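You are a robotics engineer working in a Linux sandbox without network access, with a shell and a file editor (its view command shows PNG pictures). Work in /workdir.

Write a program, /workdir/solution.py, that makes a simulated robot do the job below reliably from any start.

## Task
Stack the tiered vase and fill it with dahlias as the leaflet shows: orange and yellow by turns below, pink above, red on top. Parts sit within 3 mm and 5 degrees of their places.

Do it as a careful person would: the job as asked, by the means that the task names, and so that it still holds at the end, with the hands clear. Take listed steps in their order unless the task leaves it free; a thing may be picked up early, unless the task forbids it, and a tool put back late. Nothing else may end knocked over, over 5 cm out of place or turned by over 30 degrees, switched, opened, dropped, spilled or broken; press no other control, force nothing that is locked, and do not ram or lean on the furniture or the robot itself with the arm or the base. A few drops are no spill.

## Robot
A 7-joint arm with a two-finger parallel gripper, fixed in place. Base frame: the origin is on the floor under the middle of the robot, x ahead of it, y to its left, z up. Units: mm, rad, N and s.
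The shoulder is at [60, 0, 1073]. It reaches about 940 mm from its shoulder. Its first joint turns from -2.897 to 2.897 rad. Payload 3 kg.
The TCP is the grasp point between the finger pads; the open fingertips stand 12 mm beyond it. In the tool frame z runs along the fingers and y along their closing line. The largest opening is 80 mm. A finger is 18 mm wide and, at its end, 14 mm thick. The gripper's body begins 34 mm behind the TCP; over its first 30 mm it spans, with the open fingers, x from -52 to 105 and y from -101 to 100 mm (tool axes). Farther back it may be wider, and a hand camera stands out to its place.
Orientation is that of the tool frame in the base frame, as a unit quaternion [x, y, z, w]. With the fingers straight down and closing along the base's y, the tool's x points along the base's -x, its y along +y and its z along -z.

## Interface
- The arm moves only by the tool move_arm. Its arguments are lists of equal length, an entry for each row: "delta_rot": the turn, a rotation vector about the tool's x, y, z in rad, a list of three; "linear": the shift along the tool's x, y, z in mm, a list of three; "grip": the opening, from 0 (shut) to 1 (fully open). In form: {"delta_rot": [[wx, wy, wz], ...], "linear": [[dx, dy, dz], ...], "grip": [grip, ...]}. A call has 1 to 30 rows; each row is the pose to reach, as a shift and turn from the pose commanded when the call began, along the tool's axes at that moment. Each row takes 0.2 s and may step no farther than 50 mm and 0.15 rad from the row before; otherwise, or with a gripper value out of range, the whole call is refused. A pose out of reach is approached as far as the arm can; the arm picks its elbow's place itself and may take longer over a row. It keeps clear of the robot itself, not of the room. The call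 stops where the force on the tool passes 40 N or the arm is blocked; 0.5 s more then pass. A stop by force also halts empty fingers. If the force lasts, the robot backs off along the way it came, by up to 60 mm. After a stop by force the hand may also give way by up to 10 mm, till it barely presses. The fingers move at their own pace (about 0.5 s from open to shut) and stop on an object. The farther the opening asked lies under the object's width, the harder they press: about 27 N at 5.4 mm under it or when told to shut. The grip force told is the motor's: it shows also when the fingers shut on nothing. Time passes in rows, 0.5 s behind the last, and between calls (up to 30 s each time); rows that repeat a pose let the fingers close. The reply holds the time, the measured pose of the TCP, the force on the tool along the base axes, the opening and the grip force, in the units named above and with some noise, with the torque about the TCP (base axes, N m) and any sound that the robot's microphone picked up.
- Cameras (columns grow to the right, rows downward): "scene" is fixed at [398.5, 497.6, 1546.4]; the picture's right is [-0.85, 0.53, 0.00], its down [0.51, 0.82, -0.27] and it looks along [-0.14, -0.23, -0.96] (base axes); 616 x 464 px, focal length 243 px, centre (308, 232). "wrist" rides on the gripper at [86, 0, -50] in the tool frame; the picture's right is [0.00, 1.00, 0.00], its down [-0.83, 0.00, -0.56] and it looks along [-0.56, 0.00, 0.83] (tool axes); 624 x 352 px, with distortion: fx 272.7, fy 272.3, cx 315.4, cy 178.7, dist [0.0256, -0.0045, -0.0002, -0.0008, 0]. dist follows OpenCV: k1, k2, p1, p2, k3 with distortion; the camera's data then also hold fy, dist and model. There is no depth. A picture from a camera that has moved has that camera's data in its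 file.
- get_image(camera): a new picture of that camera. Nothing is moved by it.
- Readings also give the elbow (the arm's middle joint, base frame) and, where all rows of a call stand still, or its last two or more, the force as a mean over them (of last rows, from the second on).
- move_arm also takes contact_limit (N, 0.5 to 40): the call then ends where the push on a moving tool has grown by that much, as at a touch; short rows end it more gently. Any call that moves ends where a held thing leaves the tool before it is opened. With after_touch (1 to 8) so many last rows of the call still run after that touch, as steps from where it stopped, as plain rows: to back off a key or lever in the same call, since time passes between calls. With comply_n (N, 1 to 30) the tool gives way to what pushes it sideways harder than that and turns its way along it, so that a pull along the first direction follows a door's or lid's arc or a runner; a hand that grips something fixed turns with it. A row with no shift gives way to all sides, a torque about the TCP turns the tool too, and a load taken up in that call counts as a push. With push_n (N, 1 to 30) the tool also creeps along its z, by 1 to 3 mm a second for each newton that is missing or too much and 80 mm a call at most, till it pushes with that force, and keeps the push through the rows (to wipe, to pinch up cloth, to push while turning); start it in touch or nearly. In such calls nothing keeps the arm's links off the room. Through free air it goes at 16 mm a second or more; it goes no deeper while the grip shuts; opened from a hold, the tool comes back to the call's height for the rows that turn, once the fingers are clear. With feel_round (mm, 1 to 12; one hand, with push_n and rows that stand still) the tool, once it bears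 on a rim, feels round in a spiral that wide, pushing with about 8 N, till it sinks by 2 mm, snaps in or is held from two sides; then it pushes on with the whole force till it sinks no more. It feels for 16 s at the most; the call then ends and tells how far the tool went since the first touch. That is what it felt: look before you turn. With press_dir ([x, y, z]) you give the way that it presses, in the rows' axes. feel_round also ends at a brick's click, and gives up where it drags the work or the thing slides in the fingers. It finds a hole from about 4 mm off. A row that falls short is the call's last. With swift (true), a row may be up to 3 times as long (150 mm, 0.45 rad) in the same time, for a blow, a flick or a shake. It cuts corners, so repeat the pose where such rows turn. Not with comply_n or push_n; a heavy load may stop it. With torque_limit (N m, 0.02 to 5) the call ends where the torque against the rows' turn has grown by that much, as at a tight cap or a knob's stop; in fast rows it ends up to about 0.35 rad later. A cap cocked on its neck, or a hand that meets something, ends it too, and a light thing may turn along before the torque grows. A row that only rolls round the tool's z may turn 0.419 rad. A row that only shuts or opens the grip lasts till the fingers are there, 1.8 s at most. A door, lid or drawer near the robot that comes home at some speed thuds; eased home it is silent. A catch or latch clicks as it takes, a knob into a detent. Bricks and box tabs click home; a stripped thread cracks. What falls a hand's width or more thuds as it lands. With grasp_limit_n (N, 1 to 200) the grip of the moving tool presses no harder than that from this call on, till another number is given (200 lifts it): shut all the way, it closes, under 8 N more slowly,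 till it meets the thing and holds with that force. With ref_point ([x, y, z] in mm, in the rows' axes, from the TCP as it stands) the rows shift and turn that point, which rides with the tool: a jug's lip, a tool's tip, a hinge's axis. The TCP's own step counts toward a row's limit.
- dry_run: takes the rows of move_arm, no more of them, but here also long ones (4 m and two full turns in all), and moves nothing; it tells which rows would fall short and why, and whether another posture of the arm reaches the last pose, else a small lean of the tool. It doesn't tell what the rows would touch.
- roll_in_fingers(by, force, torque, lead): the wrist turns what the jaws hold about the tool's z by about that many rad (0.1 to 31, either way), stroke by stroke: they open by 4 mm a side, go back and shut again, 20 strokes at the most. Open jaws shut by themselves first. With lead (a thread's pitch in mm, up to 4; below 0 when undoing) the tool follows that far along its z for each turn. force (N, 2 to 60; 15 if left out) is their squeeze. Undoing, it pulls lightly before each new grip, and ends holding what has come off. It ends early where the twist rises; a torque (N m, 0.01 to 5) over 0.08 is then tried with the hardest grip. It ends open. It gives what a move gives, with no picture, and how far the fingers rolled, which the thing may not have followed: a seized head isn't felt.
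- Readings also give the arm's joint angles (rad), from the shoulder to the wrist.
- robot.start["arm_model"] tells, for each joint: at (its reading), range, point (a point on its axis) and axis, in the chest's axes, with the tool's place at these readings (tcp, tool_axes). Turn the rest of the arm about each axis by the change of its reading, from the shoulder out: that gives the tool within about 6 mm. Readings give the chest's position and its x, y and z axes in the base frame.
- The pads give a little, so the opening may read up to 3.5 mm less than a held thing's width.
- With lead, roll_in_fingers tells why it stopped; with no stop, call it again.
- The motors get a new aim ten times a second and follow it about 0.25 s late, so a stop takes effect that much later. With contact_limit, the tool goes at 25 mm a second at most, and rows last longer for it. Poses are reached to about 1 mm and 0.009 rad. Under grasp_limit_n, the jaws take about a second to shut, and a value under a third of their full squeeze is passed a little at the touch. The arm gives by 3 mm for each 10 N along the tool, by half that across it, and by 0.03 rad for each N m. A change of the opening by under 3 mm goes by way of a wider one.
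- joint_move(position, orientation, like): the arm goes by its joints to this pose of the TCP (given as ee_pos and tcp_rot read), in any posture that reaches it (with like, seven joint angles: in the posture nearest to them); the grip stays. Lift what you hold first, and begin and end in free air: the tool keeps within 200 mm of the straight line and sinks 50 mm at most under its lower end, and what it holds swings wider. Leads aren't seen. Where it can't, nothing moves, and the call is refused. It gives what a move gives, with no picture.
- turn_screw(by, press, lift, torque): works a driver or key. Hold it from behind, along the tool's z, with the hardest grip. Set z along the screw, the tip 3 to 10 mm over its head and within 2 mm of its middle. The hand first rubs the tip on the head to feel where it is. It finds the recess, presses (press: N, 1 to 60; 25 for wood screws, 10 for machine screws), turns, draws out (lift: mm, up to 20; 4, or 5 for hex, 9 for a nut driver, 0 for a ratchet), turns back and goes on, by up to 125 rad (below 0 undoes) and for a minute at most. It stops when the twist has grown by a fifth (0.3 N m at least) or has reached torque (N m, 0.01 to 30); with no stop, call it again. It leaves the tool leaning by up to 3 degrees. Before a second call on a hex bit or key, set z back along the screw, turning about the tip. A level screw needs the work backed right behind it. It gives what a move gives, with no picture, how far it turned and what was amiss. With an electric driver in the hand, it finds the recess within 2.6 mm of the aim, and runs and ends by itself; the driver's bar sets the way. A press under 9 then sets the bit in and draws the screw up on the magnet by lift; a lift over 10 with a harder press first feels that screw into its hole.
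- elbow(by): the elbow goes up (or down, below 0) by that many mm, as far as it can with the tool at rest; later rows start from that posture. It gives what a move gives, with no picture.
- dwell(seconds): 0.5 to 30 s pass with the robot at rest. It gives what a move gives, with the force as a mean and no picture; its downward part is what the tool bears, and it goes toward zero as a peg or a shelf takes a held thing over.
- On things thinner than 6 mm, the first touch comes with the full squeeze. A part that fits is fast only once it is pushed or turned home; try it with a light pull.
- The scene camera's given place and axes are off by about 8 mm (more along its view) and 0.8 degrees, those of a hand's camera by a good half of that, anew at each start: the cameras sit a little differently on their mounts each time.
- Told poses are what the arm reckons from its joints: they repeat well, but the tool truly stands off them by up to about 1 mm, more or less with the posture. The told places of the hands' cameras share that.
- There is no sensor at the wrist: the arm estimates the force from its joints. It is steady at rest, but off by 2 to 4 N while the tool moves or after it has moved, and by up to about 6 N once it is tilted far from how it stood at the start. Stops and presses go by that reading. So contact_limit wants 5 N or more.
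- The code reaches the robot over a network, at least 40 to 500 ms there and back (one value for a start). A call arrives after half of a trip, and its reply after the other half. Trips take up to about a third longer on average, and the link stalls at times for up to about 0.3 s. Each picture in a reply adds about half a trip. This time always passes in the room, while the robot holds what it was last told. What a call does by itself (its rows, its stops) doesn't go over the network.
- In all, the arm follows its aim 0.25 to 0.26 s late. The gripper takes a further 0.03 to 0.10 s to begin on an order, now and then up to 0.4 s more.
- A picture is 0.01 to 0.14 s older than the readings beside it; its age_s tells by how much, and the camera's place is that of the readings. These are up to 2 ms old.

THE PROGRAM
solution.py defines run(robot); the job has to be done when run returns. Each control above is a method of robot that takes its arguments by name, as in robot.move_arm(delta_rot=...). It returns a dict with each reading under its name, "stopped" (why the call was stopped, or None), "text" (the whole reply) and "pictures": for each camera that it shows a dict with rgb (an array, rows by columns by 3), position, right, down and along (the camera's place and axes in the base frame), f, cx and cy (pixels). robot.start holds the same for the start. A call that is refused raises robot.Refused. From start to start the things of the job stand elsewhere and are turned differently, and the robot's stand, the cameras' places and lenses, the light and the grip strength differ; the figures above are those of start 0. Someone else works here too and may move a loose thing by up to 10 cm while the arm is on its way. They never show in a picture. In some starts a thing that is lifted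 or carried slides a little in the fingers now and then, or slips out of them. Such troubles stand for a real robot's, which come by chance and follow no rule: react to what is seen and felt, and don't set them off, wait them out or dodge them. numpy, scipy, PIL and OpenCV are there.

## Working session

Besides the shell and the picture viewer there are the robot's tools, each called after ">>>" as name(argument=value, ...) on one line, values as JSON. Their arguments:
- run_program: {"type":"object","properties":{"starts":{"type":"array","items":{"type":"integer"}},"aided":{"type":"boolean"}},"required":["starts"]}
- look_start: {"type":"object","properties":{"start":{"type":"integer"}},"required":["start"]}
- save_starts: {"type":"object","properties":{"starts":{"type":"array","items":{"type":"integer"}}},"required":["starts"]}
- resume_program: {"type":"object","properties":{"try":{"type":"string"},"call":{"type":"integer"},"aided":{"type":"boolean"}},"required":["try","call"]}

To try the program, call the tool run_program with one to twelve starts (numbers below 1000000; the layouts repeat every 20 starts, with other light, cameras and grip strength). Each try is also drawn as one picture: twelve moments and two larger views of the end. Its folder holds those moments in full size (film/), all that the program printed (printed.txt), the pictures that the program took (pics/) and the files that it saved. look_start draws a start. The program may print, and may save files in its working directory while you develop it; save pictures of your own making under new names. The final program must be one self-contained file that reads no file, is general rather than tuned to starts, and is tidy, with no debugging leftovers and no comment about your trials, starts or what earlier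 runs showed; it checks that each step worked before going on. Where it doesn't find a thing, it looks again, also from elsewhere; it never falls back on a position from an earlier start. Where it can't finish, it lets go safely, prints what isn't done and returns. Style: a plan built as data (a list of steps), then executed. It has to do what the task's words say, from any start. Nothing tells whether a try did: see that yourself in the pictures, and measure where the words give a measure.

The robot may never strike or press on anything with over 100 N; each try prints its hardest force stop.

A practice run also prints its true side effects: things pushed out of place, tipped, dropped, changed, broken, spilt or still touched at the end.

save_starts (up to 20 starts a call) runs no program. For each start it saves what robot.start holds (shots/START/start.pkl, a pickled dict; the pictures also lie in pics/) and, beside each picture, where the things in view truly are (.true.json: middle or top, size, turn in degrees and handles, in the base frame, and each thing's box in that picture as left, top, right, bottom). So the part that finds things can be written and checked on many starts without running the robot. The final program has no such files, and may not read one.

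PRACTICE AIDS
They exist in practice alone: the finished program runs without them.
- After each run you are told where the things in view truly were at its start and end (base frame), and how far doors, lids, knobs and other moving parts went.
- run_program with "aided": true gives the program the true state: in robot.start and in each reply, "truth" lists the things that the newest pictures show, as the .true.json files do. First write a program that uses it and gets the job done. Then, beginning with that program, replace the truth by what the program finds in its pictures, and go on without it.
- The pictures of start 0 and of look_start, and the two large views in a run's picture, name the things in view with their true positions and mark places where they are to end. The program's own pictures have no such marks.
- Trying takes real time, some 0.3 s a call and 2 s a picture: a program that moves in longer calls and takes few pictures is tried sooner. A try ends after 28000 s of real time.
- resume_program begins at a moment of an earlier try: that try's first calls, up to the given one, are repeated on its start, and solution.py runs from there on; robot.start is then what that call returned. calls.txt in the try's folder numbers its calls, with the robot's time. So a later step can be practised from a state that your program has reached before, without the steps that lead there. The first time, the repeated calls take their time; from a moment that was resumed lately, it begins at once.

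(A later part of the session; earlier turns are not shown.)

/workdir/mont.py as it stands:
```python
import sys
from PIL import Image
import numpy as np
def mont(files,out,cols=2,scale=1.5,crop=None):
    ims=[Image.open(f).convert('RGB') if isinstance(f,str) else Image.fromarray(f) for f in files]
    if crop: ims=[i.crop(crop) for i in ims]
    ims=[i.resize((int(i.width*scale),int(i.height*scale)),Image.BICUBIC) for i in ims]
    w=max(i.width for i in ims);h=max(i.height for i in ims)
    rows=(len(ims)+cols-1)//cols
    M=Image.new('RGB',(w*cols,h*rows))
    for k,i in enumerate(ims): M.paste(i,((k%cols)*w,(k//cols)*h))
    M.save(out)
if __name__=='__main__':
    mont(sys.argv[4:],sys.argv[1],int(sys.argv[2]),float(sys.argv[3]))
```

```bash
cd /workdir; cat src/c_parts.py
```

```text
# ----------------------------------------------------------------------------- the parts

TABLE = 760.0
RACK_FLOOR = TABLE + 9.0
HEAD_RADIUS, STEM_RADIUS, STEM_LENGTH = 20.5, 2.6, 98.0     # the length: head's middle to tip
STANDING = (20, 20, 0.4, 0.002, 0.002, 0.2)                 # spread for a thing that stands level


def spout_mouths(count, first, radius, height, lean):
    return [Pose(radius * heading(a) + height * Z, turn(a * Z) @ turn(lean * Y))
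            for a in first + np.arange(count) * 2 * np.pi / count]


def spout_edges(mouths, eye):
    rims = [ring_edge(m, 9.25, eye, 'blue edge', depth=5.0, taper=1.9) for m in mouths]
    return rims + [rod_edge(m(-11 * Z), m(-26 * Z), 7.9, eye, 'white edge', 4, 1.2) for m in mouths]


def rim_probes(mouths):
    return np.vstack([m.p + circle(6.5, 4) for m in mouths])


class Vase:
    """The bottom tier; its origin is on the table, and its x runs through a spout and squares the hole."""
    name = 'vase'
    mouths = spout_mouths(6, 0.0, 81.2, 63.4, deg(17.2))
    face = 52.3
    socket, bore = face - 12.0, 44.4
    yaws = deg(np.arange(0, 60, 4))
    probes = [(circle(73, 24, 9), 'blue', 1.0), (circle(40, 16, face), 'white', 0.7),
              (rim_probes(mouths), 'blue', 0.5), (circle(104, 24, 2), 'blue', -1.0),
              (circle(104, 24, 2), 'white', -0.7), (circle(45, 16, face), 'blue', -0.7)]
    balls = np.vstack([np.c_[circle(33, 8, 26), np.full(8, 27.0)]] + [[*m(-6 * Z), 9.5] for m in mouths])

    @classmethod
    def outline(cls, eye):
        foot = ring_edge(Pose(8 * Z), 85.2, eye, 'blue edge', 72, noise=0.8)
        behind_body = hidden(foot.points, eye, cls.balls)
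        return spout_edges(cls.mouths, eye) + [part_of(foot, ~behind_body)]

    @classmethod
    def hole(cls, eye):
        sides = [turn(k * np.pi / 2 * Z) for k in range(4)]
        line = np.linspace((13.15, -9, cls.face), (13.15, 9, cls.face), 10)
        return [Edge(line @ R.T, np.tile(R[:, 1], (10, 1)), np.tile(-R[:, 0], (10, 1)), 'white edge', 0.6)
                for R in sides]


class SpoutedTier:
    """The middle tier; its origin is at the bottom of its square peg."""
    name = 'spouted tier'
    mouths = spout_mouths(4, deg(45), 41.76, 62.3, deg(14))
    face = 84.0
    socket, bore = face - 10.0, 37.8
    grip_height, width, squeeze = 74.0, 36.0, 25.0
    tip = np.zeros(3)
    yaws = deg(np.arange(0, 90, 6))
    probes = [(circle(14.5, 12, face), 'blue', 1.0), (rim_probes(mouths), 'blue', 1.0),
              (circle(22, 12, 50), 'white', 0.4), (circle(62, 16, 30), 'white', -0.7),
              (circle(62, 16, 62), 'blue', -1.0), (circle(38, 4, 62), 'blue', -0.5)]
    balls = np.array([[0, 0, 24, 23], [0, 0, 45, 24], [0, 0, 68, 19]] + [[*m(-6 * Z), 9.5] for m in mouths])

    @classmethod
    def outline(cls, eye):
        top = Pose(cls.face * Z)
        hole = ring_edge(top, 10.77, eye, 'blue edge', 36)
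        hole = part_of(hole._replace(outward=-hole.outward), hole.outward @ eye > 0)
        edges = [part_of(e, ~hidden(e.points, eye, cls.balls[:3])) for e in spout_edges(cls.mouths, eye)]
        return edges + [ring_edge(top, 18.0, eye, 'blue edge', 48, depth=10.0), hole]


class TopTier:
    """The little bottle on top; its origin is at the bottom of its round peg."""
    name = 'top tier'
    face, bore = 58.0, 52.0
    grip_height, width, squeeze = 28.0, 42.0, 20.0
    tip = np.zeros(3)
    mouths = [Pose(face * Z)]
    yaws = (0.0,)
    probes = [(circle(8, 8, face), 'blue', 1.0), (circle(17, 12, 33), 'white', 0.9),
              (circle(31, 16, 26), 'white', -0.8), (circle(24, 16, 50), 'blue', -1.0)]
    balls = np.array([[0, 0, 26, 21.5], [0, 0, 50, 12]])

    @classmethod
    def outline(cls, eye):
        collar = ring_edge(Pose(cls.face * Z), 11.0, eye, 'blue edge', 32)
        belly = ring_edge(Pose(33.5 * Z), 21.2, eye, 'white edge', 48, depth=15.5)
        return [collar, part_of(belly, ~hidden(belly.points, eye, cls.balls[1:]))]


def find_part(view, part, centre, span, balls=()):
    """The best fit of a part that stands upright near `centre`."""
    fits = [fit([view], part.outline, pose, STANDING, balls=balls)
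            for score, pose in search(view, part.probes, centre, span, part.yaws) if score > 0.5]
    return max(fits, key=lambda f: f.quality, default=Fit(None, 0.0))


class Dahlia:
    """A flower of one colour; its origin is in the middle of its head, and its stem runs down z."""
    width, squeeze = 40.0, 12.0
    tip = -STEM_LENGTH * Z
    balls = np.array([[0, 0, 0, HEAD_RADIUS]] + [[0, 0, -s, 4] for s in range(24, 99, 7)], float)

    def __init__(self, colour):
        self.colour, self.name = colour, colour + ' dahlia'

    def head(self, eye):
        return [ball_edge(np.zeros(3), HEAD_RADIUS - 0.2, eye, self.colour, 40, 1 + 500 / norm(eye))]

    def held_head(self, eye):
        edge = ball_edge(np.zeros(3), HEAD_RADIUS, eye, self.colour, 60, 3.0)
        return [part_of(edge, edge.outward[:, 2] < -0.3)]

    def held_outline(self, eye):
        end = ball_edge(self.tip + STEM_RADIUS * Z, STEM_RADIUS, eye, 'green', 20, 0.7)
        stem = rod_edge(-36 * Z, self.tip + 4 * Z, STEM_RADIUS, eye, 'green', 14)
        return self.held_head(eye) + [stem, part_of(end, end.outward[:, 2] < -0.25)]


DAHLIAS = {colour: Dahlia(colour) for colour in PETALS}


def find_heads(view, dahlia, centre, span, leeway=3.0):
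    """The places of the heads of one colour that lie near the height of `centre`."""
    ticks = np.arange(-span, span + 1, 2.5)
    spots = (centre + ticks[:, None, None] * X + ticks[None, :, None] * Y).reshape(-1, 3)
    spots = spots[view.sample(dahlia.colour, spots) > 0.3]
    toward = unit(view.camera.p - spots)
    across = unit(np.cross(toward, view.camera.R[:, 0]))
    facing_axes = np.stack([across, np.cross(toward, across), toward], 1)

    def share(radius, count):
        return view.sample(dahlia.colour, spots[:, None] + circle(radius, count) @ facing_axes).mean(-1)

    scores = 0.3 * share(9, 6) + 0.7 * share(17, 14) - 0.8 * share(25, 14)
    heads = []
    while len(scores) and scores.max() > 0.55:
        spot = spots[scores.argmax()]
        log('    head', dahlia.colour, scores.max(), spot)  #DEV
        scores[norm(spots - spot, axis=-1) < 25] = 0
        reaches = np.ceil(np.array([6, 4, 3, 2.5]) * view.scale(spot))
        head = fit([view], dahlia.head, Pose(spot), (15, 15, leeway, 1e-3, 1e-3, 1e-3), reaches)
        log('        ', head.quality, head.pose.p)  #DEV
        if head.quality > 0.7:
            heads.append(head.pose.p)
    return heads


def same_hold(before, now):
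    """Whether the petals of a held dahlia lie alike in two views."""
    column, row = np.rint(now.project(now.tool(12 * X + 4 * Z))).astype(int)
    for left in (column - 36, column):
        patch = before.channel('grain')[row - 28:row + 28, left:left + 36]
        match = cv2.matchTemplate(now.channel('grain')[row - 29:row + 29, left - 1:left + 37], patch,
                                  cv2.TM_CCOEFF_NORMED)
        lines = np.array([match[1], match[:, 1]])
        shift = 0.5 * (lines[:, 0] - lines[:, 2]) / np.minimum(lines @ (1, -2, 1), -1e-6)
        log('    same', match[1, 1], shift)  #DEV
        if match[1, 1] < 0.55 or np.abs(shift).max() > 0.45:
            return False
    return True


def held_dahlia(views, dahlia, guess):
    """Measures a dahlia in the tool frame, from views in which it has not moved in the fingers."""
    views = [view.from_tool() for view in views]
    head = fit(views, dahlia.held_head, guess, (1.0, 0.5, 6, 1e-3, 1e-3, 1e-3), (24, 12, 6)).pose.p
    grid = np.meshgrid(deg(np.arange(-24, 24.1, 0.6)), deg(np.arange(-45, 45.1, 1.0)), 0.0)
    leans = turn(np.stack(grid, -1).reshape(-1, 3))
    downs = -leans @ guess.axis
    side = unit(np.cross(downs, views[0].camera.p - head))[:, None]

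    def green(first, last, aside=0.0):
        pixels = views[0].project(head + downs[:, None] * np.linspace(first, last, 6)[:, None] + aside * side)
        return np.mean([view.at('green', pixels).mean(-1) for view in views], axis=0)

    end = STEM_LENGTH
    score = (green(34, 80, 1.5) + green(34, 80, -1.5) - 0.4 * (green(45, end, 5.5) + green(45, end, -5.5))
             + green(end - 9, end - 2) - green(end + 3, end + 10) + 2 * (downs @ -guess.axis - 1))
    start = Pose(head, leans[score.argmax()] @ guess.R)
    return fit(views, dahlia.held_outline, guess, (0.7, 0.5, 6, 0.3, 0.5, 1e-3), (4, 3, 2, 2), start=start)
```

```bash
cd /workdir; cat src/d_arm.py src/z_dev.py build.py
```

```text
# ----------------------------------------------------------------------------- the arm

SHOULDER = np.array([60.0, 0.0, 1073.0])
FULL_OPENING = 80.0
ROW_TIME = 0.2
FINGERS_DOWN = fingers_down(0.0)


class Trouble(Exception):
    """A step did not go as it should."""


def hand_boxes(opening):
    """The hand as boxes (low corner, high corner) in the tool frame."""
    half = opening / 2
    boxes = [((-30, -101, -105), (30, 101, -34)), ((62, -24, -100), (108, 24, -34)),
             ((28, -24, -100), (65, 24, -50)), ((-52, -22, -90), (-28, 22, -40)),
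             ((-55, -55, -330), (55, 55, -100)),
             ((-10, half, -8), (10, half + 15, 12)), ((-10, -half - 15, -8), (10, -half, 12)),
             ((-11, half, -34), (11, half + 28, -8)), ((-11, -half - 28, -34), (11, -half, -8))]
    return np.array(boxes, float)


def hand_corners(tool, opening):
    boxes = hand_boxes(opening)
    picks = np.array([[i, j, k] for i in (0, 1) for j in (0, 1) for k in (0, 1)])
    return tool(boxes[:, picks, [0, 1, 2]].reshape(-1, 3))


def hand_clearance(tool, opening, balls):
    """The least distance between the hand and the balls."""
    if not len(balls):
        return np.inf
    boxes = hand_boxes(opening)
    centres = tool.inv()(balls[:, :3])[:, None]
    outside = np.maximum(boxes[:, 0] - centres, centres - boxes[:, 1])
    distance = norm(np.maximum(outside, 0), axis=-1) + np.minimum(outside.max(-1), 0)
    return float((distance - balls[:, 3:]).min())


def wrist_roll(tool):
    """How far the last joint is from the middle of its range, near enough."""
    level = swing(tool.axis, -Z) @ tool.R
    return wrap(azimuth(-level[:, 0]) - azimuth(tool.p - SHOULDER) - deg(45))


def strain(tool):
    """Zero for a pose well within the arm's reach and the wrist's range; it grows by mm beyond."""
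    flange = tool(-205 * Z) - SHOULDER
    along = flange @ tool.axis
    wrist = np.hypot(along, norm(flange - along * tool.axis) - 88)
    return max(0.0, wrist - 690) + 100 * max(0.0, abs(wrist_roll(tool)) - deg(140))


def rows_between(start, goal, speed):
    """Poses along a straight line that starts and ends softly, turning the way the wrist can."""
    spin = wrist_roll(goal) - wrist_roll(start) + wrap(azimuth(goal.p - SHOULDER) - azimuth(start.p - SHOULDER))
    rest = rotvec_of(goal.R @ (turn(spin * Z) @ start.R).T)
    steps = max(norm(goal.p - start.p) / (speed * ROW_TIME), (abs(spin) + norm(rest)) / 0.135)
    pace = np.ones(int(np.ceil(steps)) + 1)
    pace[[0, -1]] = 0.5
    return [Pose(start.p + t * (goal.p - start.p), turn(t * rest) @ turn(t * spin * Z) @ start.R)
            for t in np.cumsum(pace) / pace.sum()]


class Arm:
    """The robot's controls in terms of tool poses in the base frame."""

    def __init__(self, robot):
        self.robot = robot
        self.opening = FULL_OPENING
        self.mount, self.cast = Pose(), np.zeros(2)
        self.note(robot.start)

    def note(self, reply):
        self.reply = reply
        self.tool = Pose(reply['ee_pos'], Rotation.from_quat(reply['tcp_rot']).as_matrix())
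        self.gap = reply['finger_gap']

    def send(self, rows, **options):
        """Runs the rows; returns False if the robot stopped them."""
        while rows:
            steps = [self.tool.inv() @ row for row in rows[:20]]
            self.note(self.robot.move_arm(
                delta_rot=[rotvec_of(step.R).tolist() for step in steps],
                linear=[step.p.tolist() for step in steps],
                grip=[self.opening / FULL_OPENING] * len(steps), **options))
            if self.reply['stopped']:
                log('STOP', self.reply['stopped'], self.tool.p, self.reply['wrist_force'], self.gap)  #DEV
                return False
            if norm(self.tool.p - rows[len(steps) - 1].p) > 8:
                log('SHORT', self.tool.p, rows[len(steps) - 1].p, self.reply['joint angles'])  #DEV
                return False
            rows = rows[20:]
        return True

    def go(self, *goals, speed=200.0):
        """Moves through free air."""
        rows = []
        for goal in goals:
            rows += rows_between(rows[-1] if rows else self.tool, goal, speed)
        if not self.send(rows):
            raise Trouble(f"the arm did not get to {np.rint(goals[-1].p)}: {self.reply['stopped']}")

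    def feel(self, goal, speed, limit=6.0):
        """Moves slowly and stops at a touch; returns whether it got there untouched."""
        return self.send(rows_between(self.tool, goal, speed), contact_limit=limit)

    def open(self, opening):
        self.opening = min(opening, FULL_OPENING)
        self.send([self.tool] * 2)

    def shut(self, force):
        self.opening = 0.0
        self.send([self.tool] * 5, grasp_limit_n=force)

    def raise_elbow(self):
        """Brings the elbow back over the line from shoulder to hand if it has wandered aside."""
        across = unit(np.cross(Z, self.tool.p - SHOULDER))
        if abs((self.reply['elbow'] - SHOULDER) @ across) > 130:
            log('elbow', self.reply['elbow'], self.reply['joint angles'])  #DEV
            self.note(self.robot.elbow(by=150))
            log('   ->', self.reply['elbow'], self.reply['joint angles'])  #DEV

    def look(self):
        view = View(self.robot.get_image(camera='wrist')['pictures']['wrist'], self.mount, self.cast)
        self.tool = view.tool
        return view


def viewpoint(target, facing, pitch, distance):
    """The tool pose from which the camera sees the target clear of the fingers."""
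    R = fingers_down(facing, pitch)
    sight = CAMERA_ON_TOOL(distance * unit(np.array([0.0, -0.13, 1.0])))
    return Pose(target - R @ sight, R)



# ---- development wrapper
import pickle as _pickle, traceback as _tb
_LOG = []
_N = [0]
def log(*a):
    def f(x):
        if isinstance(x, (float, np.floating)): return f'{x:.2f}'
        if isinstance(x, np.ndarray): return str(np.round(x.astype(float), 2).tolist())
        return str(x)
    _LOG.append(f'{_N[0]:3d} ' + ' '.join(map(f, a)))
class _Rec:
    def __init__(s, robot):
        s._r = robot; s.start = robot.start; s.Refused = robot.Refused; s.calls = []
    def __getattr__(s, name):
        def call(**kw):
            r = getattr(s._r, name)(**kw); _N[0] += 1
            s.calls.append((name, kw, r))
            t = r.get('text') or ''
            for line in t.splitlines():
                if 'sound' in line or 'hear' in line: log('SOUND', line)
            return r
        return call
_run = run
def run(robot):
    rec = _Rec(robot)
    try:
        _run(rec)
    except Exception:
        log(_tb.format_exc()); print(_tb.format_exc()[-400:])
    open('log.txt', 'w').write('\n'.join(_LOG) + '\n')
    _pickle.dump((rec.start, rec.calls), open('rec.pkl', 'wb'))
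import sys,re
mode=sys.argv[1] if len(sys.argv)>1 else 'dev'
src=''.join(open(f'src/{n}.py').read() for n in ('a_geo','b_see','c_parts','d_arm','e_job'))
dev=src+open('src/z_dev.py').read()
open('core.py','w').write(dev)
final=''.join(l for l in src.splitlines(True) if not l.rstrip().endswith('#DEV'))
open('solution.py','w').write(dev if mode=='dev' else final)
compile(open('solution.py').read(),'solution.py','exec')
print(mode,len(final.splitlines()),'lines')
```

```bash
cd /workdir; cat src/e_job.py; cat rl.py show.py
```

```text
# ----------------------------------------------------------------------------- the job

Thing = namedtuple('Thing', 'kind pose')
Step = namedtuple('Step', 'action kind host spout', defaults=(None, None, 0))

PLAN = [
    Step('survey'),
    Step('stack', SpoutedTier, Vase),
    Step('stack', TopTier, SpoutedTier),
    *[Step('plant', DAHLIAS[colour], Vase, spout) for spout, colour in enumerate(['orange', 'yellow'] * 3)],
    *[Step('plant', DAHLIAS['pink'], SpoutedTier, spout) for spout in range(4)],
    Step('plant', DAHLIAS['red'], TopTier),
]
HEAD_IN_RACK = 869.0
ROLLS = deg(np.arange(0, 360, 10))
NUDGES = np.array([(0, 0, 0), (0, 0, 0), (1.5, 0, 0), (-1.5, 0, 0), (0, 1.2, 0), (0, -1.2, 0), (3, 0, 0), (-3, 0, 0)])


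def balls_of(things):
    rows = [np.c_[thing.pose(thing.kind.balls[:, :3]), thing.kind.balls[:, 3]] for thing in things]
    return np.vstack(rows) if rows else np.zeros((0, 4))


class Job:
    """What is known of the table, and the actions of the plan."""

    def __init__(self, robot):
        self.arm = Arm(robot)
        self.vase = None            # the vase's pose
        self.back = None            # level direction across the table, toward the leaflet
        self.placed = {}            # step -> the part it put in, with its pose on the vase
        self.loose = []             # the parts that wait on the table
        self.held = None            # the part in the fingers, with its pose in the tool frame

    # -- what stands where

    def pose_of(self, tier):
        if tier is Vase:
            return self.vase
        return self.vase @ next(thing.pose for thing in self.placed.values() if thing.kind is tier)

    def built(self):
        return [Thing(Vase, self.vase)] + [Thing(t.kind, self.vase @ t.pose) for t in self.placed.values()]

    def obstacles(self, but=None):
        things = self.loose + (self.built() if self.vase else [])
        return balls_of([thing for thing in things if thing is not but])

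    def in_the_way(self):
        """Balls that stand for the fingers and what they hold."""
        half = self.arm.gap / 2
        fingers = [[*self.arm.tool((0, side * (half + y), z)), radius] for side in (-1, 1)
                   for y, z, radius in ((7, 3, 14), (14, -14, 17), (28, -30, 20))]
        held = [Thing(self.held.kind, self.arm.tool @ self.held.pose)] if self.held else []
        return np.vstack([fingers, balls_of(held)])

    def clearance(self, tool, opening, balls):
        """Room round the hand: to the balls, the table, and the leaflet that leans behind the vase."""
        corners = hand_corners(tool, opening)
        heights = corners[:, 2] - TABLE
        leaflet = 105 + 0.5 * heights - (corners - self.vase.p) @ self.back
        return min(hand_clearance(tool, opening, balls), heights.min() + 8, 0.9 * leaflet.min())

    def merit(self, tools, opening, balls):
        """How good a sequence of tool poses is, in mm of room."""
        room = min(self.clearance(tool, opening, balls) for tool in tools)
        return min(room, 12 + 0.15 * room, 18) - max(map(strain, tools)) - abs(wrist_roll(tools[0]))

    # -- getting about

    def travel(self, goal):
        """Goes up, across above everything on the way, and down to the goal."""
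        start, balls = self.arm.tool, self.obstacles()
        way = (goal.p - start.p)[:2]
        share = np.clip((balls[:, :2] - start.p[:2]) @ way / max(way @ way, 1.0), 0, 1)
        aside = norm(balls[:, :2] - start.p[:2] - share[:, None] * way, axis=-1)
        tops = balls[:, 2] + balls[:, 3]
        height = tops[aside < 160].max(initial=HEAD_IN_RACK + HEAD_RADIUS) + 45
        if self.held:
            hang = norm(self.held.pose(self.held.kind.tip))
            height = max(height, tops[aside < 90].max(initial=TABLE + 45) + hang + 20)
        if not self.held and max(start.p[2], goal.p[2]) > height:
            height = max(height, min(start.p[2], goal.p[2]))
        stops = [start.shifted((height - start.p[2]) * Z)] if height > start.p[2] + 2 else []
        if height > goal.p[2] + 2:
            above = goal.shifted((height - goal.p[2]) * Z)
            stops.append(above if strain(above) < 10 else Pose(above.p, swing(goal.axis, -Z) @ goal.R))
        self.arm.go(*stops, goal)

    def look_at(self, target, facing, pitch, distance):
        self.travel(viewpoint(target, facing, pitch, distance))
        return self.arm.look()

    # -- the survey

    def survey(self, step):
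        self.find_vase()
        self.calibrate()
        self.take_stock()

    def find_vase(self):
        """Looks where the scene camera suggests, and failing that all round."""
        scene = View(self.arm.robot.get_image(camera='scene')['pictures']['scene'])
        middle = SHOULDER * (1, 1, 0) + TABLE * Z
        spots = [pose.p for _, pose in search(scene, Vase.probes, middle, 800, cell=8, count=1)
                 if 400 < norm(pose.p - middle) < 750]
        for spot in spots + list(middle + 560 * heading(deg([20, 65, -25, 110, -70]))):
            facing = azimuth(spot - SHOULDER)
            view = self.look_at(spot - 30 * heading(facing), facing, deg(-10), 410)
            found = find_part(view, Vase, spot, 350)
            if found.quality > 0.45:
                self.vase, self.back = found.pose, heading(facing)
                self.loose = []
                self.spot_parts(view, spot, 450)
                self.square_up()
                return
        raise Trouble('the vase is not to be seen')

    def square_up(self):
        """Takes the table's direction from the row in which the parts are laid out."""
        places = np.array([thing.pose.p[:2] for thing in self.loose]).reshape(-1, 2)
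        if len(places) > 1 and np.ptp(places, axis=0).max() > 280:
            across = np.r_[np.linalg.svd(places - places.mean(0))[2][1], 0.0]
            self.back = across * np.sign(across @ (self.vase.p - SHOULDER))

    def calibrate(self):
        """Finds the camera's true place on the hand, and its white, from views round the vase."""
        views = [self.look_at(self.vase(20 * Z), azimuth(self.back) + deg(facing), deg(pitch), distance)
                 for facing, pitch, distance in ((-65, 0, 240), (0, -25, 230), (0, 12, 260), (75, 0, 240))]
        found = fit(views, Vase.outline, self.vase, STANDING, (16, 12, 10, 8, 6, 4, 3, 2, 2),
                    mount_spread=(5, 5, 7, 0.008, 0.008, 0.008))
        if found.quality < 0.75:
            raise Trouble('the views of the vase do not agree')
        self.arm.mount = views[0].told.inv() @ views[0].camera
        turns = [found.pose @ upright(0 * Z, deg(60 * k)) for k in range(6)]
        holes = [fit(views, Vase.hole, pose, np.full(6, 1e-3), (2,)).quality for pose in turns[:3]]
        right = np.cross(self.back, Z)
        self.vase = max(turns[int(np.argmax(holes))::3], key=lambda pose: pose.R[:, 0] @ right)
        glaze = [view.chroma[tuple(np.rint(view.project(self.vase(circle(38, 24, Vase.face)))).astype(int).T[::-1])]
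                 for view in views]
        self.arm.cast = self.arm.cast + 0.7 * np.median(glaze, axis=(0, 1))
        log('calib', found.quality, self.vase.p, np.degrees(azimuth(self.vase.R[:, 0])), self.arm.mount.p, np.degrees(rotvec_of(self.arm.mount.R)), holes, self.arm.cast)  #DEV

    def wanted(self):
        return [step.kind for step in PLAN if step.kind and step not in self.placed]

    def spot_parts(self, view, centre, span):
        """Adds the parts that the view shows to the stock."""
        for kind in set(self.wanted()):
            if isinstance(kind, Dahlia):
                poses = [Pose(p) for p in find_heads(view, kind, np.r_[centre[:2], HEAD_IN_RACK], span)]
            else:
                found = find_part(view, kind, np.r_[centre[:2], RACK_FLOOR], span)
                poses = [found.pose] if found.quality > 0.65 else []
            for pose in poses:
                if norm((pose.p - self.vase.p)[:2]) > 125:
                    self.loose = [t for t in self.loose if norm((t.pose.p - pose.p)[:2]) > 30] + [Thing(kind, pose)]

    def take_stock(self):
        """Looks over the table on both sides of the vase till all parts that are wanted are seen."""
        self.loose = []
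        places = [(280, -50, 0), (-280, -50, 0), (420, -40, 20), (-420, -40, -20), (150, -90, -30), (-150, -90, 30)]
        for count, (right, back, facing) in enumerate(places, 1):
            centre = self.vase.p + right * np.cross(self.back, Z) + back * self.back + 40 * Z
            self.spot_parts(self.look_at(centre, azimuth(self.back) + deg(facing), deg(-15), 310), centre, 330)
            kinds = [thing.kind for thing in self.loose]
            if count > 1 and all(kinds.count(kind) >= self.wanted().count(kind) for kind in self.wanted()):
                break
        if not self.placed:
            self.square_up()
        log('stock', count, np.degrees(azimuth(self.back)), [(t.kind.name[:3], t.pose.p.round().tolist()) for t in self.loose])  #DEV

    # -- picking up

    def refind(self, view, thing):
        """The pose of a loose part in a close view of it."""
        kind = thing.kind
        if isinstance(kind, Dahlia):
            heads = find_heads(view, kind, np.r_[thing.pose.p[:2], HEAD_IN_RACK], 25, 0.5)
            return Pose(heads[0]) if heads else None
        found = find_part(view, kind, np.r_[thing.pose.p[:2], RACK_FLOOR], 25, self.in_the_way())
        log('refind', kind.name, found.quality)  #DEV
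        if found.quality < 0.6:
            return None
        yaw = azimuth(thing.pose.R[:, 0])
        return upright(found.pose.p, yaw + wrap(azimuth(found.pose.R[:, 0]) - yaw, np.pi / 2) * (kind is SpoutedTier))

    def best_pick(self, kind, grips):
        """The part of that kind, and the grip (a tool pose in its frame), that leave the hand most room."""
        options = []
        for thing in [thing for thing in self.loose if thing.kind is kind]:
            balls = self.obstacles(but=thing)
            for grip in grips:
                tool = thing.pose @ grip
                merit = self.merit([tool], kind.width + 16, balls) - strain(tool.shifted(150 * Z))
                options.append((merit, thing, grip))
        if not options:
            raise Trouble(f'no {kind.name} is to be seen')
        return max(options, key=lambda option: option[0])

    def pick(self, thing, grip):
        kind = thing.kind
        log('pick', kind.name, thing.pose.p, 'roll', np.degrees(wrist_roll(thing.pose @ grip)))  #DEV
        rise = max(65.0, HEAD_IN_RACK + 45 - (thing.pose @ grip).p[2]) * Z
        self.arm.opening = kind.width + 16
        self.travel((thing.pose @ grip).shifted(rise))
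        self.arm.raise_elbow()
        self.loose.remove(thing)
        for lift in (rise, 0.45 * rise):
            pose = self.refind(self.arm.look(), thing)
            if pose is None:
                raise Trouble(f'the {kind.name} is no longer where it was')
            log('  seen', pose.p, pose.p - thing.pose.p)  #DEV
            thing = Thing(kind, pose)
            if lift is rise:
                self.arm.go((pose @ grip).shifted(rise), speed=60)
            if not self.arm.feel((pose @ grip).shifted(0.45 * rise * (lift is rise)), 25, 8):
                raise Trouble(f'the hand met something on its way down to the {kind.name}')
        self.arm.shut(kind.squeeze)
        log('  grip', self.arm.gap, self.arm.tool.inv()(pose.p), self.arm.reply['wrist_force'])  #DEV
        if abs(self.arm.gap - kind.width) > 4:
            raise Trouble(f'the fingers did not close on the {kind.name}')
        seen = self.arm.tool.inv() @ pose
        self.held = Thing(kind, Pose(seen.p * (1, 0, 1), seen.R))
        self.arm.go(self.arm.tool.shifted(45 * Z), speed=50)

    # -- putting in

    def track_vase(self, view):
        balls = np.vstack([self.in_the_way(), balls_of(self.built()[1:])])
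        found = fit([view], Vase.outline, self.vase, (3, 3, 0.3, 0.002, 0.002, 0.03), (5, 3, 2, 2), balls=balls)
        log('  vase', found.quality, found.pose.p - self.vase.p, np.degrees(rotvec_of(self.vase.R.T @ found.pose.R))[2])  #DEV
        if found.quality < 0.5:
            raise Trouble('the vase is not where it was')
        self.vase = found.pose

    def track_tier(self, view, tier):
        if tier is Vase:
            return self.vase
        balls = np.vstack([self.in_the_way(), balls_of([t for t in self.built()[1:] if t.kind is not tier])])
        found = fit([view], tier.outline, self.pose_of(tier), (0.7, 0.7, 0.3, 0.003, 0.003, 0.03), (4, 3, 2), balls=balls)
        log('  tier', found.quality, found.pose.p - self.pose_of(tier).p, np.degrees(rotvec_of(self.pose_of(tier).R.T @ found.pose.R))[2])  #DEV
        if found.quality < 0.4:
            raise Trouble(f'the {tier.name} is not in its place')
        return found.pose

    def measure_held(self, view):
        kind, guess = self.held.kind, view.tool @ self.held.pose
        if isinstance(kind, Dahlia):
            found = held_dahlia(view, kind, guess)
        else:
            found = fit([view], kind.outline, guess, (0.7, 0.3, 0.7, 0.004, 0.01, 0.02), (8, 5, 3, 2), view.tool.R)
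        pose = view.tool.inv() @ found.pose
        log('  held', found.quality, pose.p, 'tip', pose(kind.tip), 'turn', np.degrees(rotvec_of(pose.R @ self.held.pose.R.T)), self.arm.gap)  #DEV
        if found.quality < 0.3:
            raise Trouble(f'the {kind.name} cannot be made out in the fingers')
        return pose

    def insert(self, host, seat, depth):
        """Steers the held part into `seat`, its pose in the host's frame at the bottom of a hole."""
        def goal(height, nudge=0 * Z):
            aim = host_pose @ seat @ Pose(height * Z)
            return (aim @ grip.inv()).shifted(self.arm.tool.R @ nudge)

        def offset(point=0 * Z):
            return (host_pose @ seat).inv()((self.arm.tool @ grip)(point)) - point

        kind, grip, host_pose = self.held.kind, self.held.pose, self.pose_of(host)
        self.travel(goal(depth + 16))
        for nudge in NUDGES:
            for _ in range(4):
                view = self.arm.look()
                grip = self.measure_held(view)
                self.track_vase(view)
                host_pose = self.track_tier(view, host)
                miss = offset(kind.tip) - depth * Z
                log('  miss', miss)  #DEV
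                if norm(miss[:2]) < 1.5 and miss[2] < 7:
                    break
                self.arm.go(goal(depth + 4), speed=40)
            else:
                raise Trouble(f'the {kind.name} does not hold still over its hole')
            self.arm.go(goal(depth + 3, nudge), speed=20)
            if self.arm.feel(goal(depth - 5, nudge), 6) and depth > 20:
                self.arm.feel(goal(5), 20)
            if offset()[2] < depth - 3:
                self.arm.feel(goal(-0.5 - 5 * (host is TopTier)), 6)
            log('  in', offset(), self.arm.reply['wrist_force'], self.arm.reply['joint angles'])  #DEV
            if offset()[2] < 1.8 + 25 * (host is TopTier):
                break
            self.arm.go(goal(depth + 5), speed=40)
        else:
            raise Trouble(f'the {kind.name} does not go into its hole')
        self.arm.look()
        self.arm.open(kind.width + 12)
        self.held = None
        self.arm.go(self.arm.tool.shifted(60 * (host_pose @ seat).axis), speed=80)
        self.arm.look()
        return Thing(kind, self.vase.inv() @ host_pose @ seat)

    def stack(self, step):
        kind, host = step.kind, step.host
        rolls = ROLLS[::9] if kind is SpoutedTier else ROLLS
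        if not self.held:
            self.pick(*self.best_pick(kind, [Pose(kind.grip_height * Z, fingers_down(roll)) for roll in rolls])[1:])
        seats = [upright(host.socket * Z, roll) for roll in rolls]
        tools = [self.pose_of(host) @ seat @ self.held.pose.inv() for seat in seats]
        merits = [self.merit([tool], kind.width + 12, balls_of(self.loose)) for tool in tools]
        self.placed[step] = self.insert(host, seats[int(np.argmax(merits))], host.face - host.socket)

    def best_seat(self, step, grip):
        """The roll of a dahlia in its spout that leaves the hand most room; returns (merit, seat)."""
        mouth, depth = step.host.mouths[step.spout], step.host.bore
        host, balls = self.pose_of(step.host), self.obstacles()
        others = balls[norm(balls[:, :3] - host(mouth.p), axis=-1) > 12]
        options = []
        for roll in ROLLS:
            seat = mouth @ upright((STEM_LENGTH - depth) * Z, roll)
            tools = [host @ seat @ Pose(height * Z) @ grip.inv() for height in (0, depth + 16)]
            blind = hidden((host @ mouth)(circle(8, 6)), tools[1](CAMERA_ON_TOOL.p), others).mean()
            options.append((self.merit(tools, 52, balls) - 20 * blind, seat))
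        return max(options, key=lambda option: option[0])

    def plant(self, step):
        if not self.held:
            options = []
            for pitch in deg([0, 8, 16, -8, 24]):
                merit, thing, grip = self.best_pick(step.kind, [Pose(R=fingers_down(roll, -pitch)) for roll in ROLLS])
                merit = min(merit, self.best_seat(step, grip.inv())[0]) - 20 * abs(pitch)
                options.append((merit, thing, grip))
            log('plant', step.kind.name, step.host.name, step.spout, np.array([o[0] for o in options]))  #DEV
            self.pick(*max(options, key=lambda option: option[0])[1:])
        self.placed[step] = self.insert(step.host, self.best_seat(step, self.held.pose)[1], step.host.bore)

    def recover(self):
        """Gets the hand clear after a trouble and looks the table over again."""
        if self.held and abs(self.arm.gap - self.held.kind.width) > 6:
            self.held = None
        if not self.held:
            self.arm.open(self.arm.gap + 12 if self.arm.gap > 30 else 56)
        self.arm.go(self.arm.tool.shifted(max(0.0, 1000 - self.arm.tool.p[2]) * Z), speed=100)
        self.arm.robot.get_image(camera='scene')  #DEV
        self.arm.look()  #DEV
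        view = self.look_at(self.vase.p, azimuth(self.back), deg(-15), 370)
        found = find_part(view, Vase, self.vase.p, 150, self.in_the_way())
        log('revase', found.quality, found.pose.p - self.vase.p)  #DEV
        if found.quality > 0.4:
            yaw = azimuth(self.vase.R[:, 0])
            self.vase = upright(found.pose.p, yaw + wrap(azimuth(found.pose.R[:, 0]) - yaw, deg(60)))
        if not self.held:
            self.take_stock()


def run(robot):
    job = Job(robot)
    for step in PLAN:
        for attempt in range(3):
            try:
                if attempt and job.vase:
                    job.recover()
                getattr(job, step.action)(step)
                break
            except Trouble as trouble:
                log('TROUBLE', trouble)  #DEV
                print(trouble)
        else:
            return
from core import *
from show import *
import re,ast,glob,os
np.set_printoptions(precision=2,suppress=True,linewidth=200)
class Run:
    def __init__(s,run):
        s.name=run; s.start,s.calls=load(run); s.lines=[l.rstrip() for l in open(f'runs/{run}/log.txt')]
        c=[l for l in s.lines if ' calib ' in l][-1]; v=[ast.literal_eval(x) for x in re.findall(r'\[[^\]]*\]',c)]
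        s.mount=Pose(v[1],turn(deg(v[2]))); s.cast=np.array(v[4])
    def view(s,n): return View(pic(s.calls,n),s.mount,s.cast)
    def truth(s,n):
        while not s.calls[n-1][2].get('pictures'): n-=1
        return s.calls[n-1][2].get('truth')
    def events(s):
        for l in s.lines:
            w=l.split()
            if len(w)>1 and w[0].isdigit(): yield int(w[0]),w[1],w[2:],[np.array(ast.literal_eval(x)) for x in re.findall(r'\[[-0-9., e]+\]',l)]
def runs(pat): return [os.path.basename(p) for p in sorted(glob.glob('runs/'+pat))]
import sys,pickle,numpy as np
from mont import mont
def load(run): return pickle.load(open(f'runs/{run}/rec.pkl','rb'))
def pic(calls,n):
    while not calls[n-1][2].get("pictures"): n-=1
    return next(iter(calls[n-1][2]["pictures"].values()))
if __name__=='__main__':
    st,calls=load(sys.argv[1]); crop=eval(sys.argv[2]); cols=int(sys.argv[3]); sc=float(sys.argv[4])
    mont([pic(calls,int(n))['rgb'] for n in sys.argv[5:]],'tmp/a.png',cols,sc,crop)
```

```bash
cd /workdir; head -150 runs/009_start3/log.txt | cut -c1-170; cat t8.py
```

```text
 11 calib 0.86 [604.33, 227.04, 759.28] -46.23 [0.41, -2.2, -4.29] [-0.08, 0.0, -0.02] [0.23125, 0.2625, 1.0] [0.03, 0.04]
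 15 stock 2 43.10 [('top', [669.0, 19.0, 769.0]), ('pin', [701.0, -54.0, 870.0]), ('pin', [856.0, -84.0, 871.0]), ('red', [818.0, -35.0, 868.0]), ('ora', [764.0, 9.0, 870
 15 pick spouted tier [378.44, 317.71, 768.7] roll 39.26
 17 refind spouted tier 0.87
 17   seen [378.99, 317.88, 768.55] [0.55, 0.18, -0.15]
 20 refind spouted tier 0.74
 20   seen [378.75, 317.75, 768.42] [-0.24, -0.14, -0.13]
 22   grip 35.90 [0.19, 0.01, 74.18] [0.3, 0.2, -0.2]
 25   held 0.58 [-0.01, -0.03, 73.99] tip [-0.01, -0.03, 73.99] turn [0.09, -0.59, -0.18] 35.90
 25   vase 0.79 [-0.09, -0.07, 0.07] 0.02
 25   miss [0.47, -0.15, 15.46]
 27   held 0.53 [0.09, -0.03, 74.11] tip [0.09, -0.03, 74.11] turn [0.08, -0.43, -0.13] 35.90
 27   vase 0.86 [-0.01, -0.02, 0.24] -0.01
 27   miss [-0.17, -0.3, 4.47]
 30   in [0.06, 0.63, 0.2] [0.5, 0.5, 2.0] [0.248, 0.41, 0.15, 2.063, -0.098, 0.682, -0.297]
 34 pick top tier [668.78, 19.14, 768.86] roll -77.29
 36 refind top tier 0.99
 36   seen [668.89, 19.62, 768.67] [0.11, 0.48, -0.2]
 39 refind top tier 0.94
 39   seen [669.09, 19.32, 768.89] [0.21, -0.3, 0.22]
 41   grip 41.60 [0.71, -0.26, 27.81] [0.5, -0.8, -0.4]
 44   held 0.72 [-0.73, -0.19, 27.84] tip [-0.73, -0.19, 27.84] turn [0.01, 0.86, 0.03] 41.60
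 44   vase 0.80 [0.01, -0.11, 0.14] 0.05
 44   tier 0.76 [-0.38, -0.23, -0.19] -0.44
 44   miss [1.62, -1.37, 15.62]
 46   held 0.69 [-0.71, -0.17, 27.82] tip [-0.71, -0.17, 27.82] turn [0.01, 0.86, 0.02] 41.60
 46   vase 0.78 [-0.09, 0.06, -0.35] -0.02
 46   tier 0.79 [-0.43, -0.17, -0.25] -0.41
 46   miss [-0.36, -0.03, 4.32]
 49   in [0.23, -0.2, 0.96] [0.5, 0.7, 4.0] [0.18, 0.351, 0.215, 2.077, -0.091, 0.714, -0.654]
 53 plant orange dahlia vase 0 [14.2, 11.51, 8.49, 11.13, 5.67]
 53 pick orange dahlia [340.33, 458.98, 871.77] roll -3.58
 55   seen [341.05, 459.05, 869.25] [0.71, 0.07, -2.52]
 58   seen [340.96, 458.65, 869.14] [-0.09, -0.4, -0.11]
 60   grip 40.00 [-0.47, 0.67, 0.16] [0.7, -0.3, -0.5]
 64   held 0.96 [-0.57, 0.03, -0.14] tip [-3.54, -2.73, 97.77] turn [1.7, -1.81, 0.0] 39.40
 64   vase 0.87 [-0.05, 0.43, 0.01] -0.05
 64   miss [1.42, 3.34, 15.5]
 66   held 0.95 [-0.79, 0.14, -0.25] tip [-2.89, -2.78, 97.68] turn [1.79, -1.3, -0.0] 39.40
 66   vase 0.87 [0.04, 0.23, -0.13] 0.03
 66   miss [-0.34, -0.1, 4.24]
 70   in [-0.58, -0.64, 0.27] [0.7, -0.5, 1.6] [0.049, 0.592, 0.171, 1.737, 0.145, 1.004, -2.058]
 74 plant yellow dahlia vase 1 [14.41, -12.23, -15.04, 11.49, -7.76]
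 74 pick yellow dahlia [229.72, 453.29, 871.34] roll -24.47
 77   seen [229.13, 453.36, 869.25] [-0.59, 0.06, -2.09]
 80   seen [229.3, 452.83, 869.19] [0.18, -0.52, -0.06]
 82   grip 39.40 [-0.23, 0.3, -0.29] [0.7, -0.4, 0.1]
 86   held 0.90 [-0.53, 0.14, -1.2] tip [-4.2, -2.92, 96.69] turn [2.03, -1.9, -0.0] 39.40
 86   vase 0.85 [-0.1, -0.55, 0.14] 0.10
 86   miss [2.53, 4.99, 17.18]
 88   held 0.95 [-0.52, 0.08, -1.17] tip [-4.42, -2.89, 96.7] turn [1.98, -2.04, 0.0] 39.40
 88   vase 0.87 [0.16, -0.12, 0.14] 0.02
 88   miss [0.56, -0.05, 3.81]
 92   in [-0.04, 0.24, 0.51] [1.3, 0.5, 1.1] [0.218, 0.899, 0.223, 1.182, -0.127, 1.429, -0.508]
 96 plant orange dahlia vase 2 [13.87, 11.51, -13.46, 10.38, -10.55]
 96 pick orange dahlia [800.22, -144.1, 872.11] roll -33.98
 98   seen [799.99, -145.66, 869.26] [-0.22, -1.57, -2.85]
101   seen [799.8, -145.39, 869.33] [-0.19, 0.28, 0.07]
103   grip 38.90 [0.3, -0.28, -0.73] [0.4, 0.6, -0.4]
107   held 0.98 [-0.08, -0.08, -1.36] tip [4.24, 0.91, 96.54] turn [-0.81, 2.52, 0.0] 38.90
107   vase 0.91 [-0.18, -0.15, -0.19] -0.12
107   miss [-3.02, 0.75, 16.65]
109   held 0.98 [-0.03, -0.03, -1.35] tip [4.29, 0.87, 96.55] turn [-0.76, 2.53, -0.0] 38.90
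109   vase 0.91 [0.1, -0.28, -0.03] -0.04
109   miss [-0.84, -0.61, 4.11]
113   in [-0.25, -0.11, 1.12] [1.0, 0.2, 1.7] [0.421, 0.66, 0.164, 1.613, -0.342, 1.086, 0.159]
117 plant yellow dahlia vase 3 [15.57, 12.78, 10.48, 12.26, 8.02]
117 pick yellow dahlia [298.13, 509.22, 872.31] roll 0.06
119   seen [298.98, 510.49, 869.31] [0.85, 1.27, -3.01]
122   seen [299.16, 510.34, 869.24] [0.18, -0.15, -0.07]
124   grip 39.40 [-0.12, 0.22, -0.24] [1.4, 0.1, 0.7]
127   held 0.98 [-0.2, 0.08, -1.02] tip [-1.81, -5.1, 96.83] turn [2.87, -0.97, -0.0] 39.40
127   vase 0.87 [0.34, -0.06, -0.01] -0.00
127   miss [3.7, 4.07, 16.9]
129   held 0.95 [-0.25, 0.03, -0.91] tip [-2.04, -5.02, 96.95] turn [2.79, -1.08, -0.0] 39.40
129   vase 0.83 [-0.0, 0.26, -0.2] -0.06
129   miss [-0.28, 0.65, 4.08]
133   in [-0.25, 0.39, 0.35] [1.9, 0.3, 1.5] [0.314, 0.367, 0.293, 2.147, -0.581, 0.73, -0.408]
137 plant orange dahlia vase 4 [13.11, 11.51, 8.49, 10.26, 5.67]
137 pick orange dahlia [763.53, 9.03, 870.43] roll 64.26
139   seen [764.77, 8.63, 869.27] [1.24, -0.39, -1.16]
142   seen [764.92, 8.31, 869.11] [0.15, -0.33, -0.16]
144   grip 40.00 [-0.31, -0.34, 0.59] [0.6, 0.4, 0.0]
148   held 1.00 [-0.65, 0.0, -0.06] tip [-2.91, -4.95, 97.79] turn [3.12, -1.2, -0.0] 40.00
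148   vase 0.87 [0.02, 0.49, 0.14] 0.16
148   miss [4.85, 4.34, 16.75]
150   held 0.97 [-0.62, 0.04, -0.1] tip [-2.76, -4.96, 97.75] turn [3.15, -1.13, 0.0] 40.00
150   vase 0.88 [0.39, -0.17, 0.07] -0.09
150   miss [0.48, 0.93, 3.75]
154   in [-0.51, -0.2, 0.11] [1.9, -0.6, 1.6] [-0.028, 0.173, 0.393, 2.576, -0.36, 0.152, 0.101]
158 plant yellow dahlia vase 5 [14.56, 11.8, 6.92, 10.84, 2.38]
158 pick yellow dahlia [753.35, -98.93, 871.13] roll -36.88
160   seen [752.91, -99.54, 869.19] [-0.44, -0.61, -1.93]
163   seen [752.66, -99.51, 869.22] [-0.25, 0.02, 0.02]
165   grip 38.90 [0.74, 0.69, 0.38] [0.8, -0.5, 1.0]
168   held 0.97 [0.84, -0.02, 1.48] tip [2.86, 1.29, 99.45] turn [-0.65, 0.84, 0.0] 38.90
168   vase 0.82 [-0.66, 0.1, 0.0] 0.06
168   miss [-1.15, 1.08, 15.35]
170   held 0.95 [0.86, 0.06, 1.41] tip [3.31, 1.2, 99.38] turn [-0.55, 1.09, -0.0] 38.90
170   vase 0.83 [0.4, 0.14, 0.03] -0.03
170   miss [-0.51, -0.33, 4.14]
174   in [-0.12, -0.37, -0.88] [2.4, -1.3, -0.4] [-0.365, 0.297, 0.581, 2.374, 0.342, 0.382, -1.408]
178 plant pink dahlia spouted tier 0 [14.57, 11.71, 8.9, 11.76, 4.38]
178 pick pink dahlia [700.64, -54.27, 869.95] roll -0.16
180   seen [700.12, -54.57, 869.04] [-0.52, -0.3, -0.91]
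183   seen [699.81, -55.09, 869.0] [-0.31, -0.52, -0.04]
185   grip 40.00 [0.46, 0.53, 0.1] [0.8, -0.6, 0.0]
188   held 0.90 [0.36, 0.12, -0.76] tip [-5.49, 1.1, 97.06] turn [-0.44, -3.13, 0.0] 40.00
188   vase 0.95 [-0.6, -0.3, 0.1] 0.03
188   tier 0.85 [-0.42, -0.18, 0.05] -0.03
188   miss [3.76, 4.9, 16.86]
190   held 0.91 [0.16, -0.01, -0.6] tip [-4.97, 1.1, 97.26] turn [-0.51, -2.71, 0.0] 40.00
190   vase 0.92 [-0.05, 0.13, 0.04] -0.01
190   tier 0.80 [-0.45, -0.24, 0.07] 0.06
190   miss [0.02, 0.32, 3.92]
194   in [-0.03, 0.17, 1.46] [0.8, -0.9, 3.5] [0.028, 0.651, 0.394, 1.529, -0.157, 1.297, 0.112]
198 plant pink dahlia spouted tier 1 [15.07, 12.24, 9.45, 12.37, 6.71]
198 pick pink dahlia [382.41, 408.22, 870.43] roll 53.30
201   seen [383.22, 408.13, 868.99] [0.81, -0.09, -1.45]
204   seen [383.54, 407.81, 868.87] [0.32, -0.32, -0.11]
206   grip 39.40 [-0.68, 0.15, -0.07] [1.1, -0.2, -0.6]
209   held 0.95 [-0.64, -0.02, -0.52] tip [0.17, -2.13, 97.46] turn [0.98, 0.42, -0.0] 38.90
209   vase 0.90 [0.2, -0.35, -0.07] -0.05
209   tier 0.73 [-0.47, -0.09, 0.13] 0.01
209   miss [1.75, 1.54, 17.98]
211   held 0.91 [-0.59, -0.11, -0.18] tip [-0.04, -2.05, 97.8] turn [0.88, 0.27, -0.0] 38.90
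211   vase 0.88 [-0.07, 0.05, -0.05] 0.01
211   tier 0.71 [-0.49, -0.1, 0.13] 0.06
211   miss [0.43, 0.74, 3.69]
215   in [-0.13, -0.21, 0.71] [0.5, 0.5, 2.0] [-0.03, 0.536, 0.632, 1.81, -0.555, 1.115, -0.689]
219 plant pink dahlia spouted tier 2 [14.35, 11.69, 8.84, 11.49, 5.1]
219 pick pink dahlia [277.22, 404.1, 869.5] roll 3.26
221   seen [277.62, 403.58, 869.02] [0.4, -0.52, -0.48]
224   seen [278.11, 403.4, 868.99] [0.49, -0.18, -0.03]
226   grip 39.40 [-0.13, 0.37, -0.09] [1.1, 0.2, -0.1]
230   held 0.88 [-0.29, 0.05, -0.08] tip [-3.73, 2.95, 97.82] turn [-1.55, -2.39, -0.0] 39.40
230   vase 0.83 [0.41, 0.51, 0.04] -0.02
230   tier 0.80 [-0.47, -0.16, -0.31] 0.05
230   miss [-4.07, 2.27, 16.8]
232   held 0.90 [-0.35, 0.07, -0.15] tip [-3.28, 2.88, 97.77] turn [-1.49, -2.1, -0.0] 39.40
232   vase 0.82 [-0.2, -0.15, 0.05] 0.01
232   tier 0.78 [-0.32, -0.21, -0.28] -0.02
232   miss [0.12, -0.1, 3.54]
236   in [0.13, 0.45, 0.98] [0.9, 0.2, 3.7] [-0.618, 0.305, 1.054, 2.335, -0.756, 0.59, 0.695]
240 plant pink dahlia spouted tier 3 [-47.58, -0.4, 1.65, 0.59, -7.51]
240 pick pink dahlia [856.45, -83.9, 870.67] roll 121.01
243   seen [858.61, -84.57, 869.09] [2.15, -0.68, -1.58]
246   seen [859.05, -84.48, 869.11] [0.44, 0.09, 0.02]
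248   grip 40.00 [0.05, 0.15, 0.21] [2.2, -0.6, -1.0]
252   held 0.79 [-0.14, -0.01, -0.33] tip [-16.17, -4.56, 96.24] turn [2.92, 6.78, -0.03] 40.00
from rl import *
import core
R=[];S=[];E=[]
for run in runs(sys.argv[1]):
    r=Run(run); L=[]; k=None
    def flush():
        if len(L)>1:
            T=np.array([l[1] for l in L]); d=np.ptp(T,axis=0); R.append(d)
            if d.max()>1.5: print(run,k.colour,[(l[0],l[1].round(1).tolist(),round(l[2],2),l[3]) for l in L])
    for n,what,w,a in r.events():
        if what=='pick': flush(); L=[]; k=DAHLIAS.get(w[0]); guess=None; prev=None
        if what=='grip' and k: t=r.calls[n-1][2]; tool=Pose(t['ee_pos'],Rotation.from_quat(t['tcp_rot']).as_matrix()); guess=Pose(a[0]*(1,0,1),tool.R.T)
        if what=='held' and k:
            v=r.view(n); f=held_dahlia([v],k,guess); same=prev and same_hold(prev,v); prev=v
            L.append((n,f.pose(k.tip),f.quality,same))
            if same is not None: S.append(same)
            if same is False: print('  changed',run,n,core._LOG[-1])
            t=[t for t in r.truth(n) if t['name']==k.name]; c=v.tool(f.pose(-40*Z)); t=min(t,key=lambda t:norm(t['centre']-c))
            E.append(np.r_[(t['centre']-c)@v.tool.R,t['tilt']-np.degrees(angle_between(v.tool.R@f.pose.axis,Z))])
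    flush()
print(np.percentile(R,[50,90,100],axis=0),np.mean(S)); print('err vs truth',np.mean(E,0),np.std(E,0))
M=np.array([[float(x) for x in re.findall(r'-?[0-9.]+',l.split('same')[1])] for l in core._LOG if 'same' in l]); print(np.percentile(abs(M),[1,10,50,90,99],axis=0))
```

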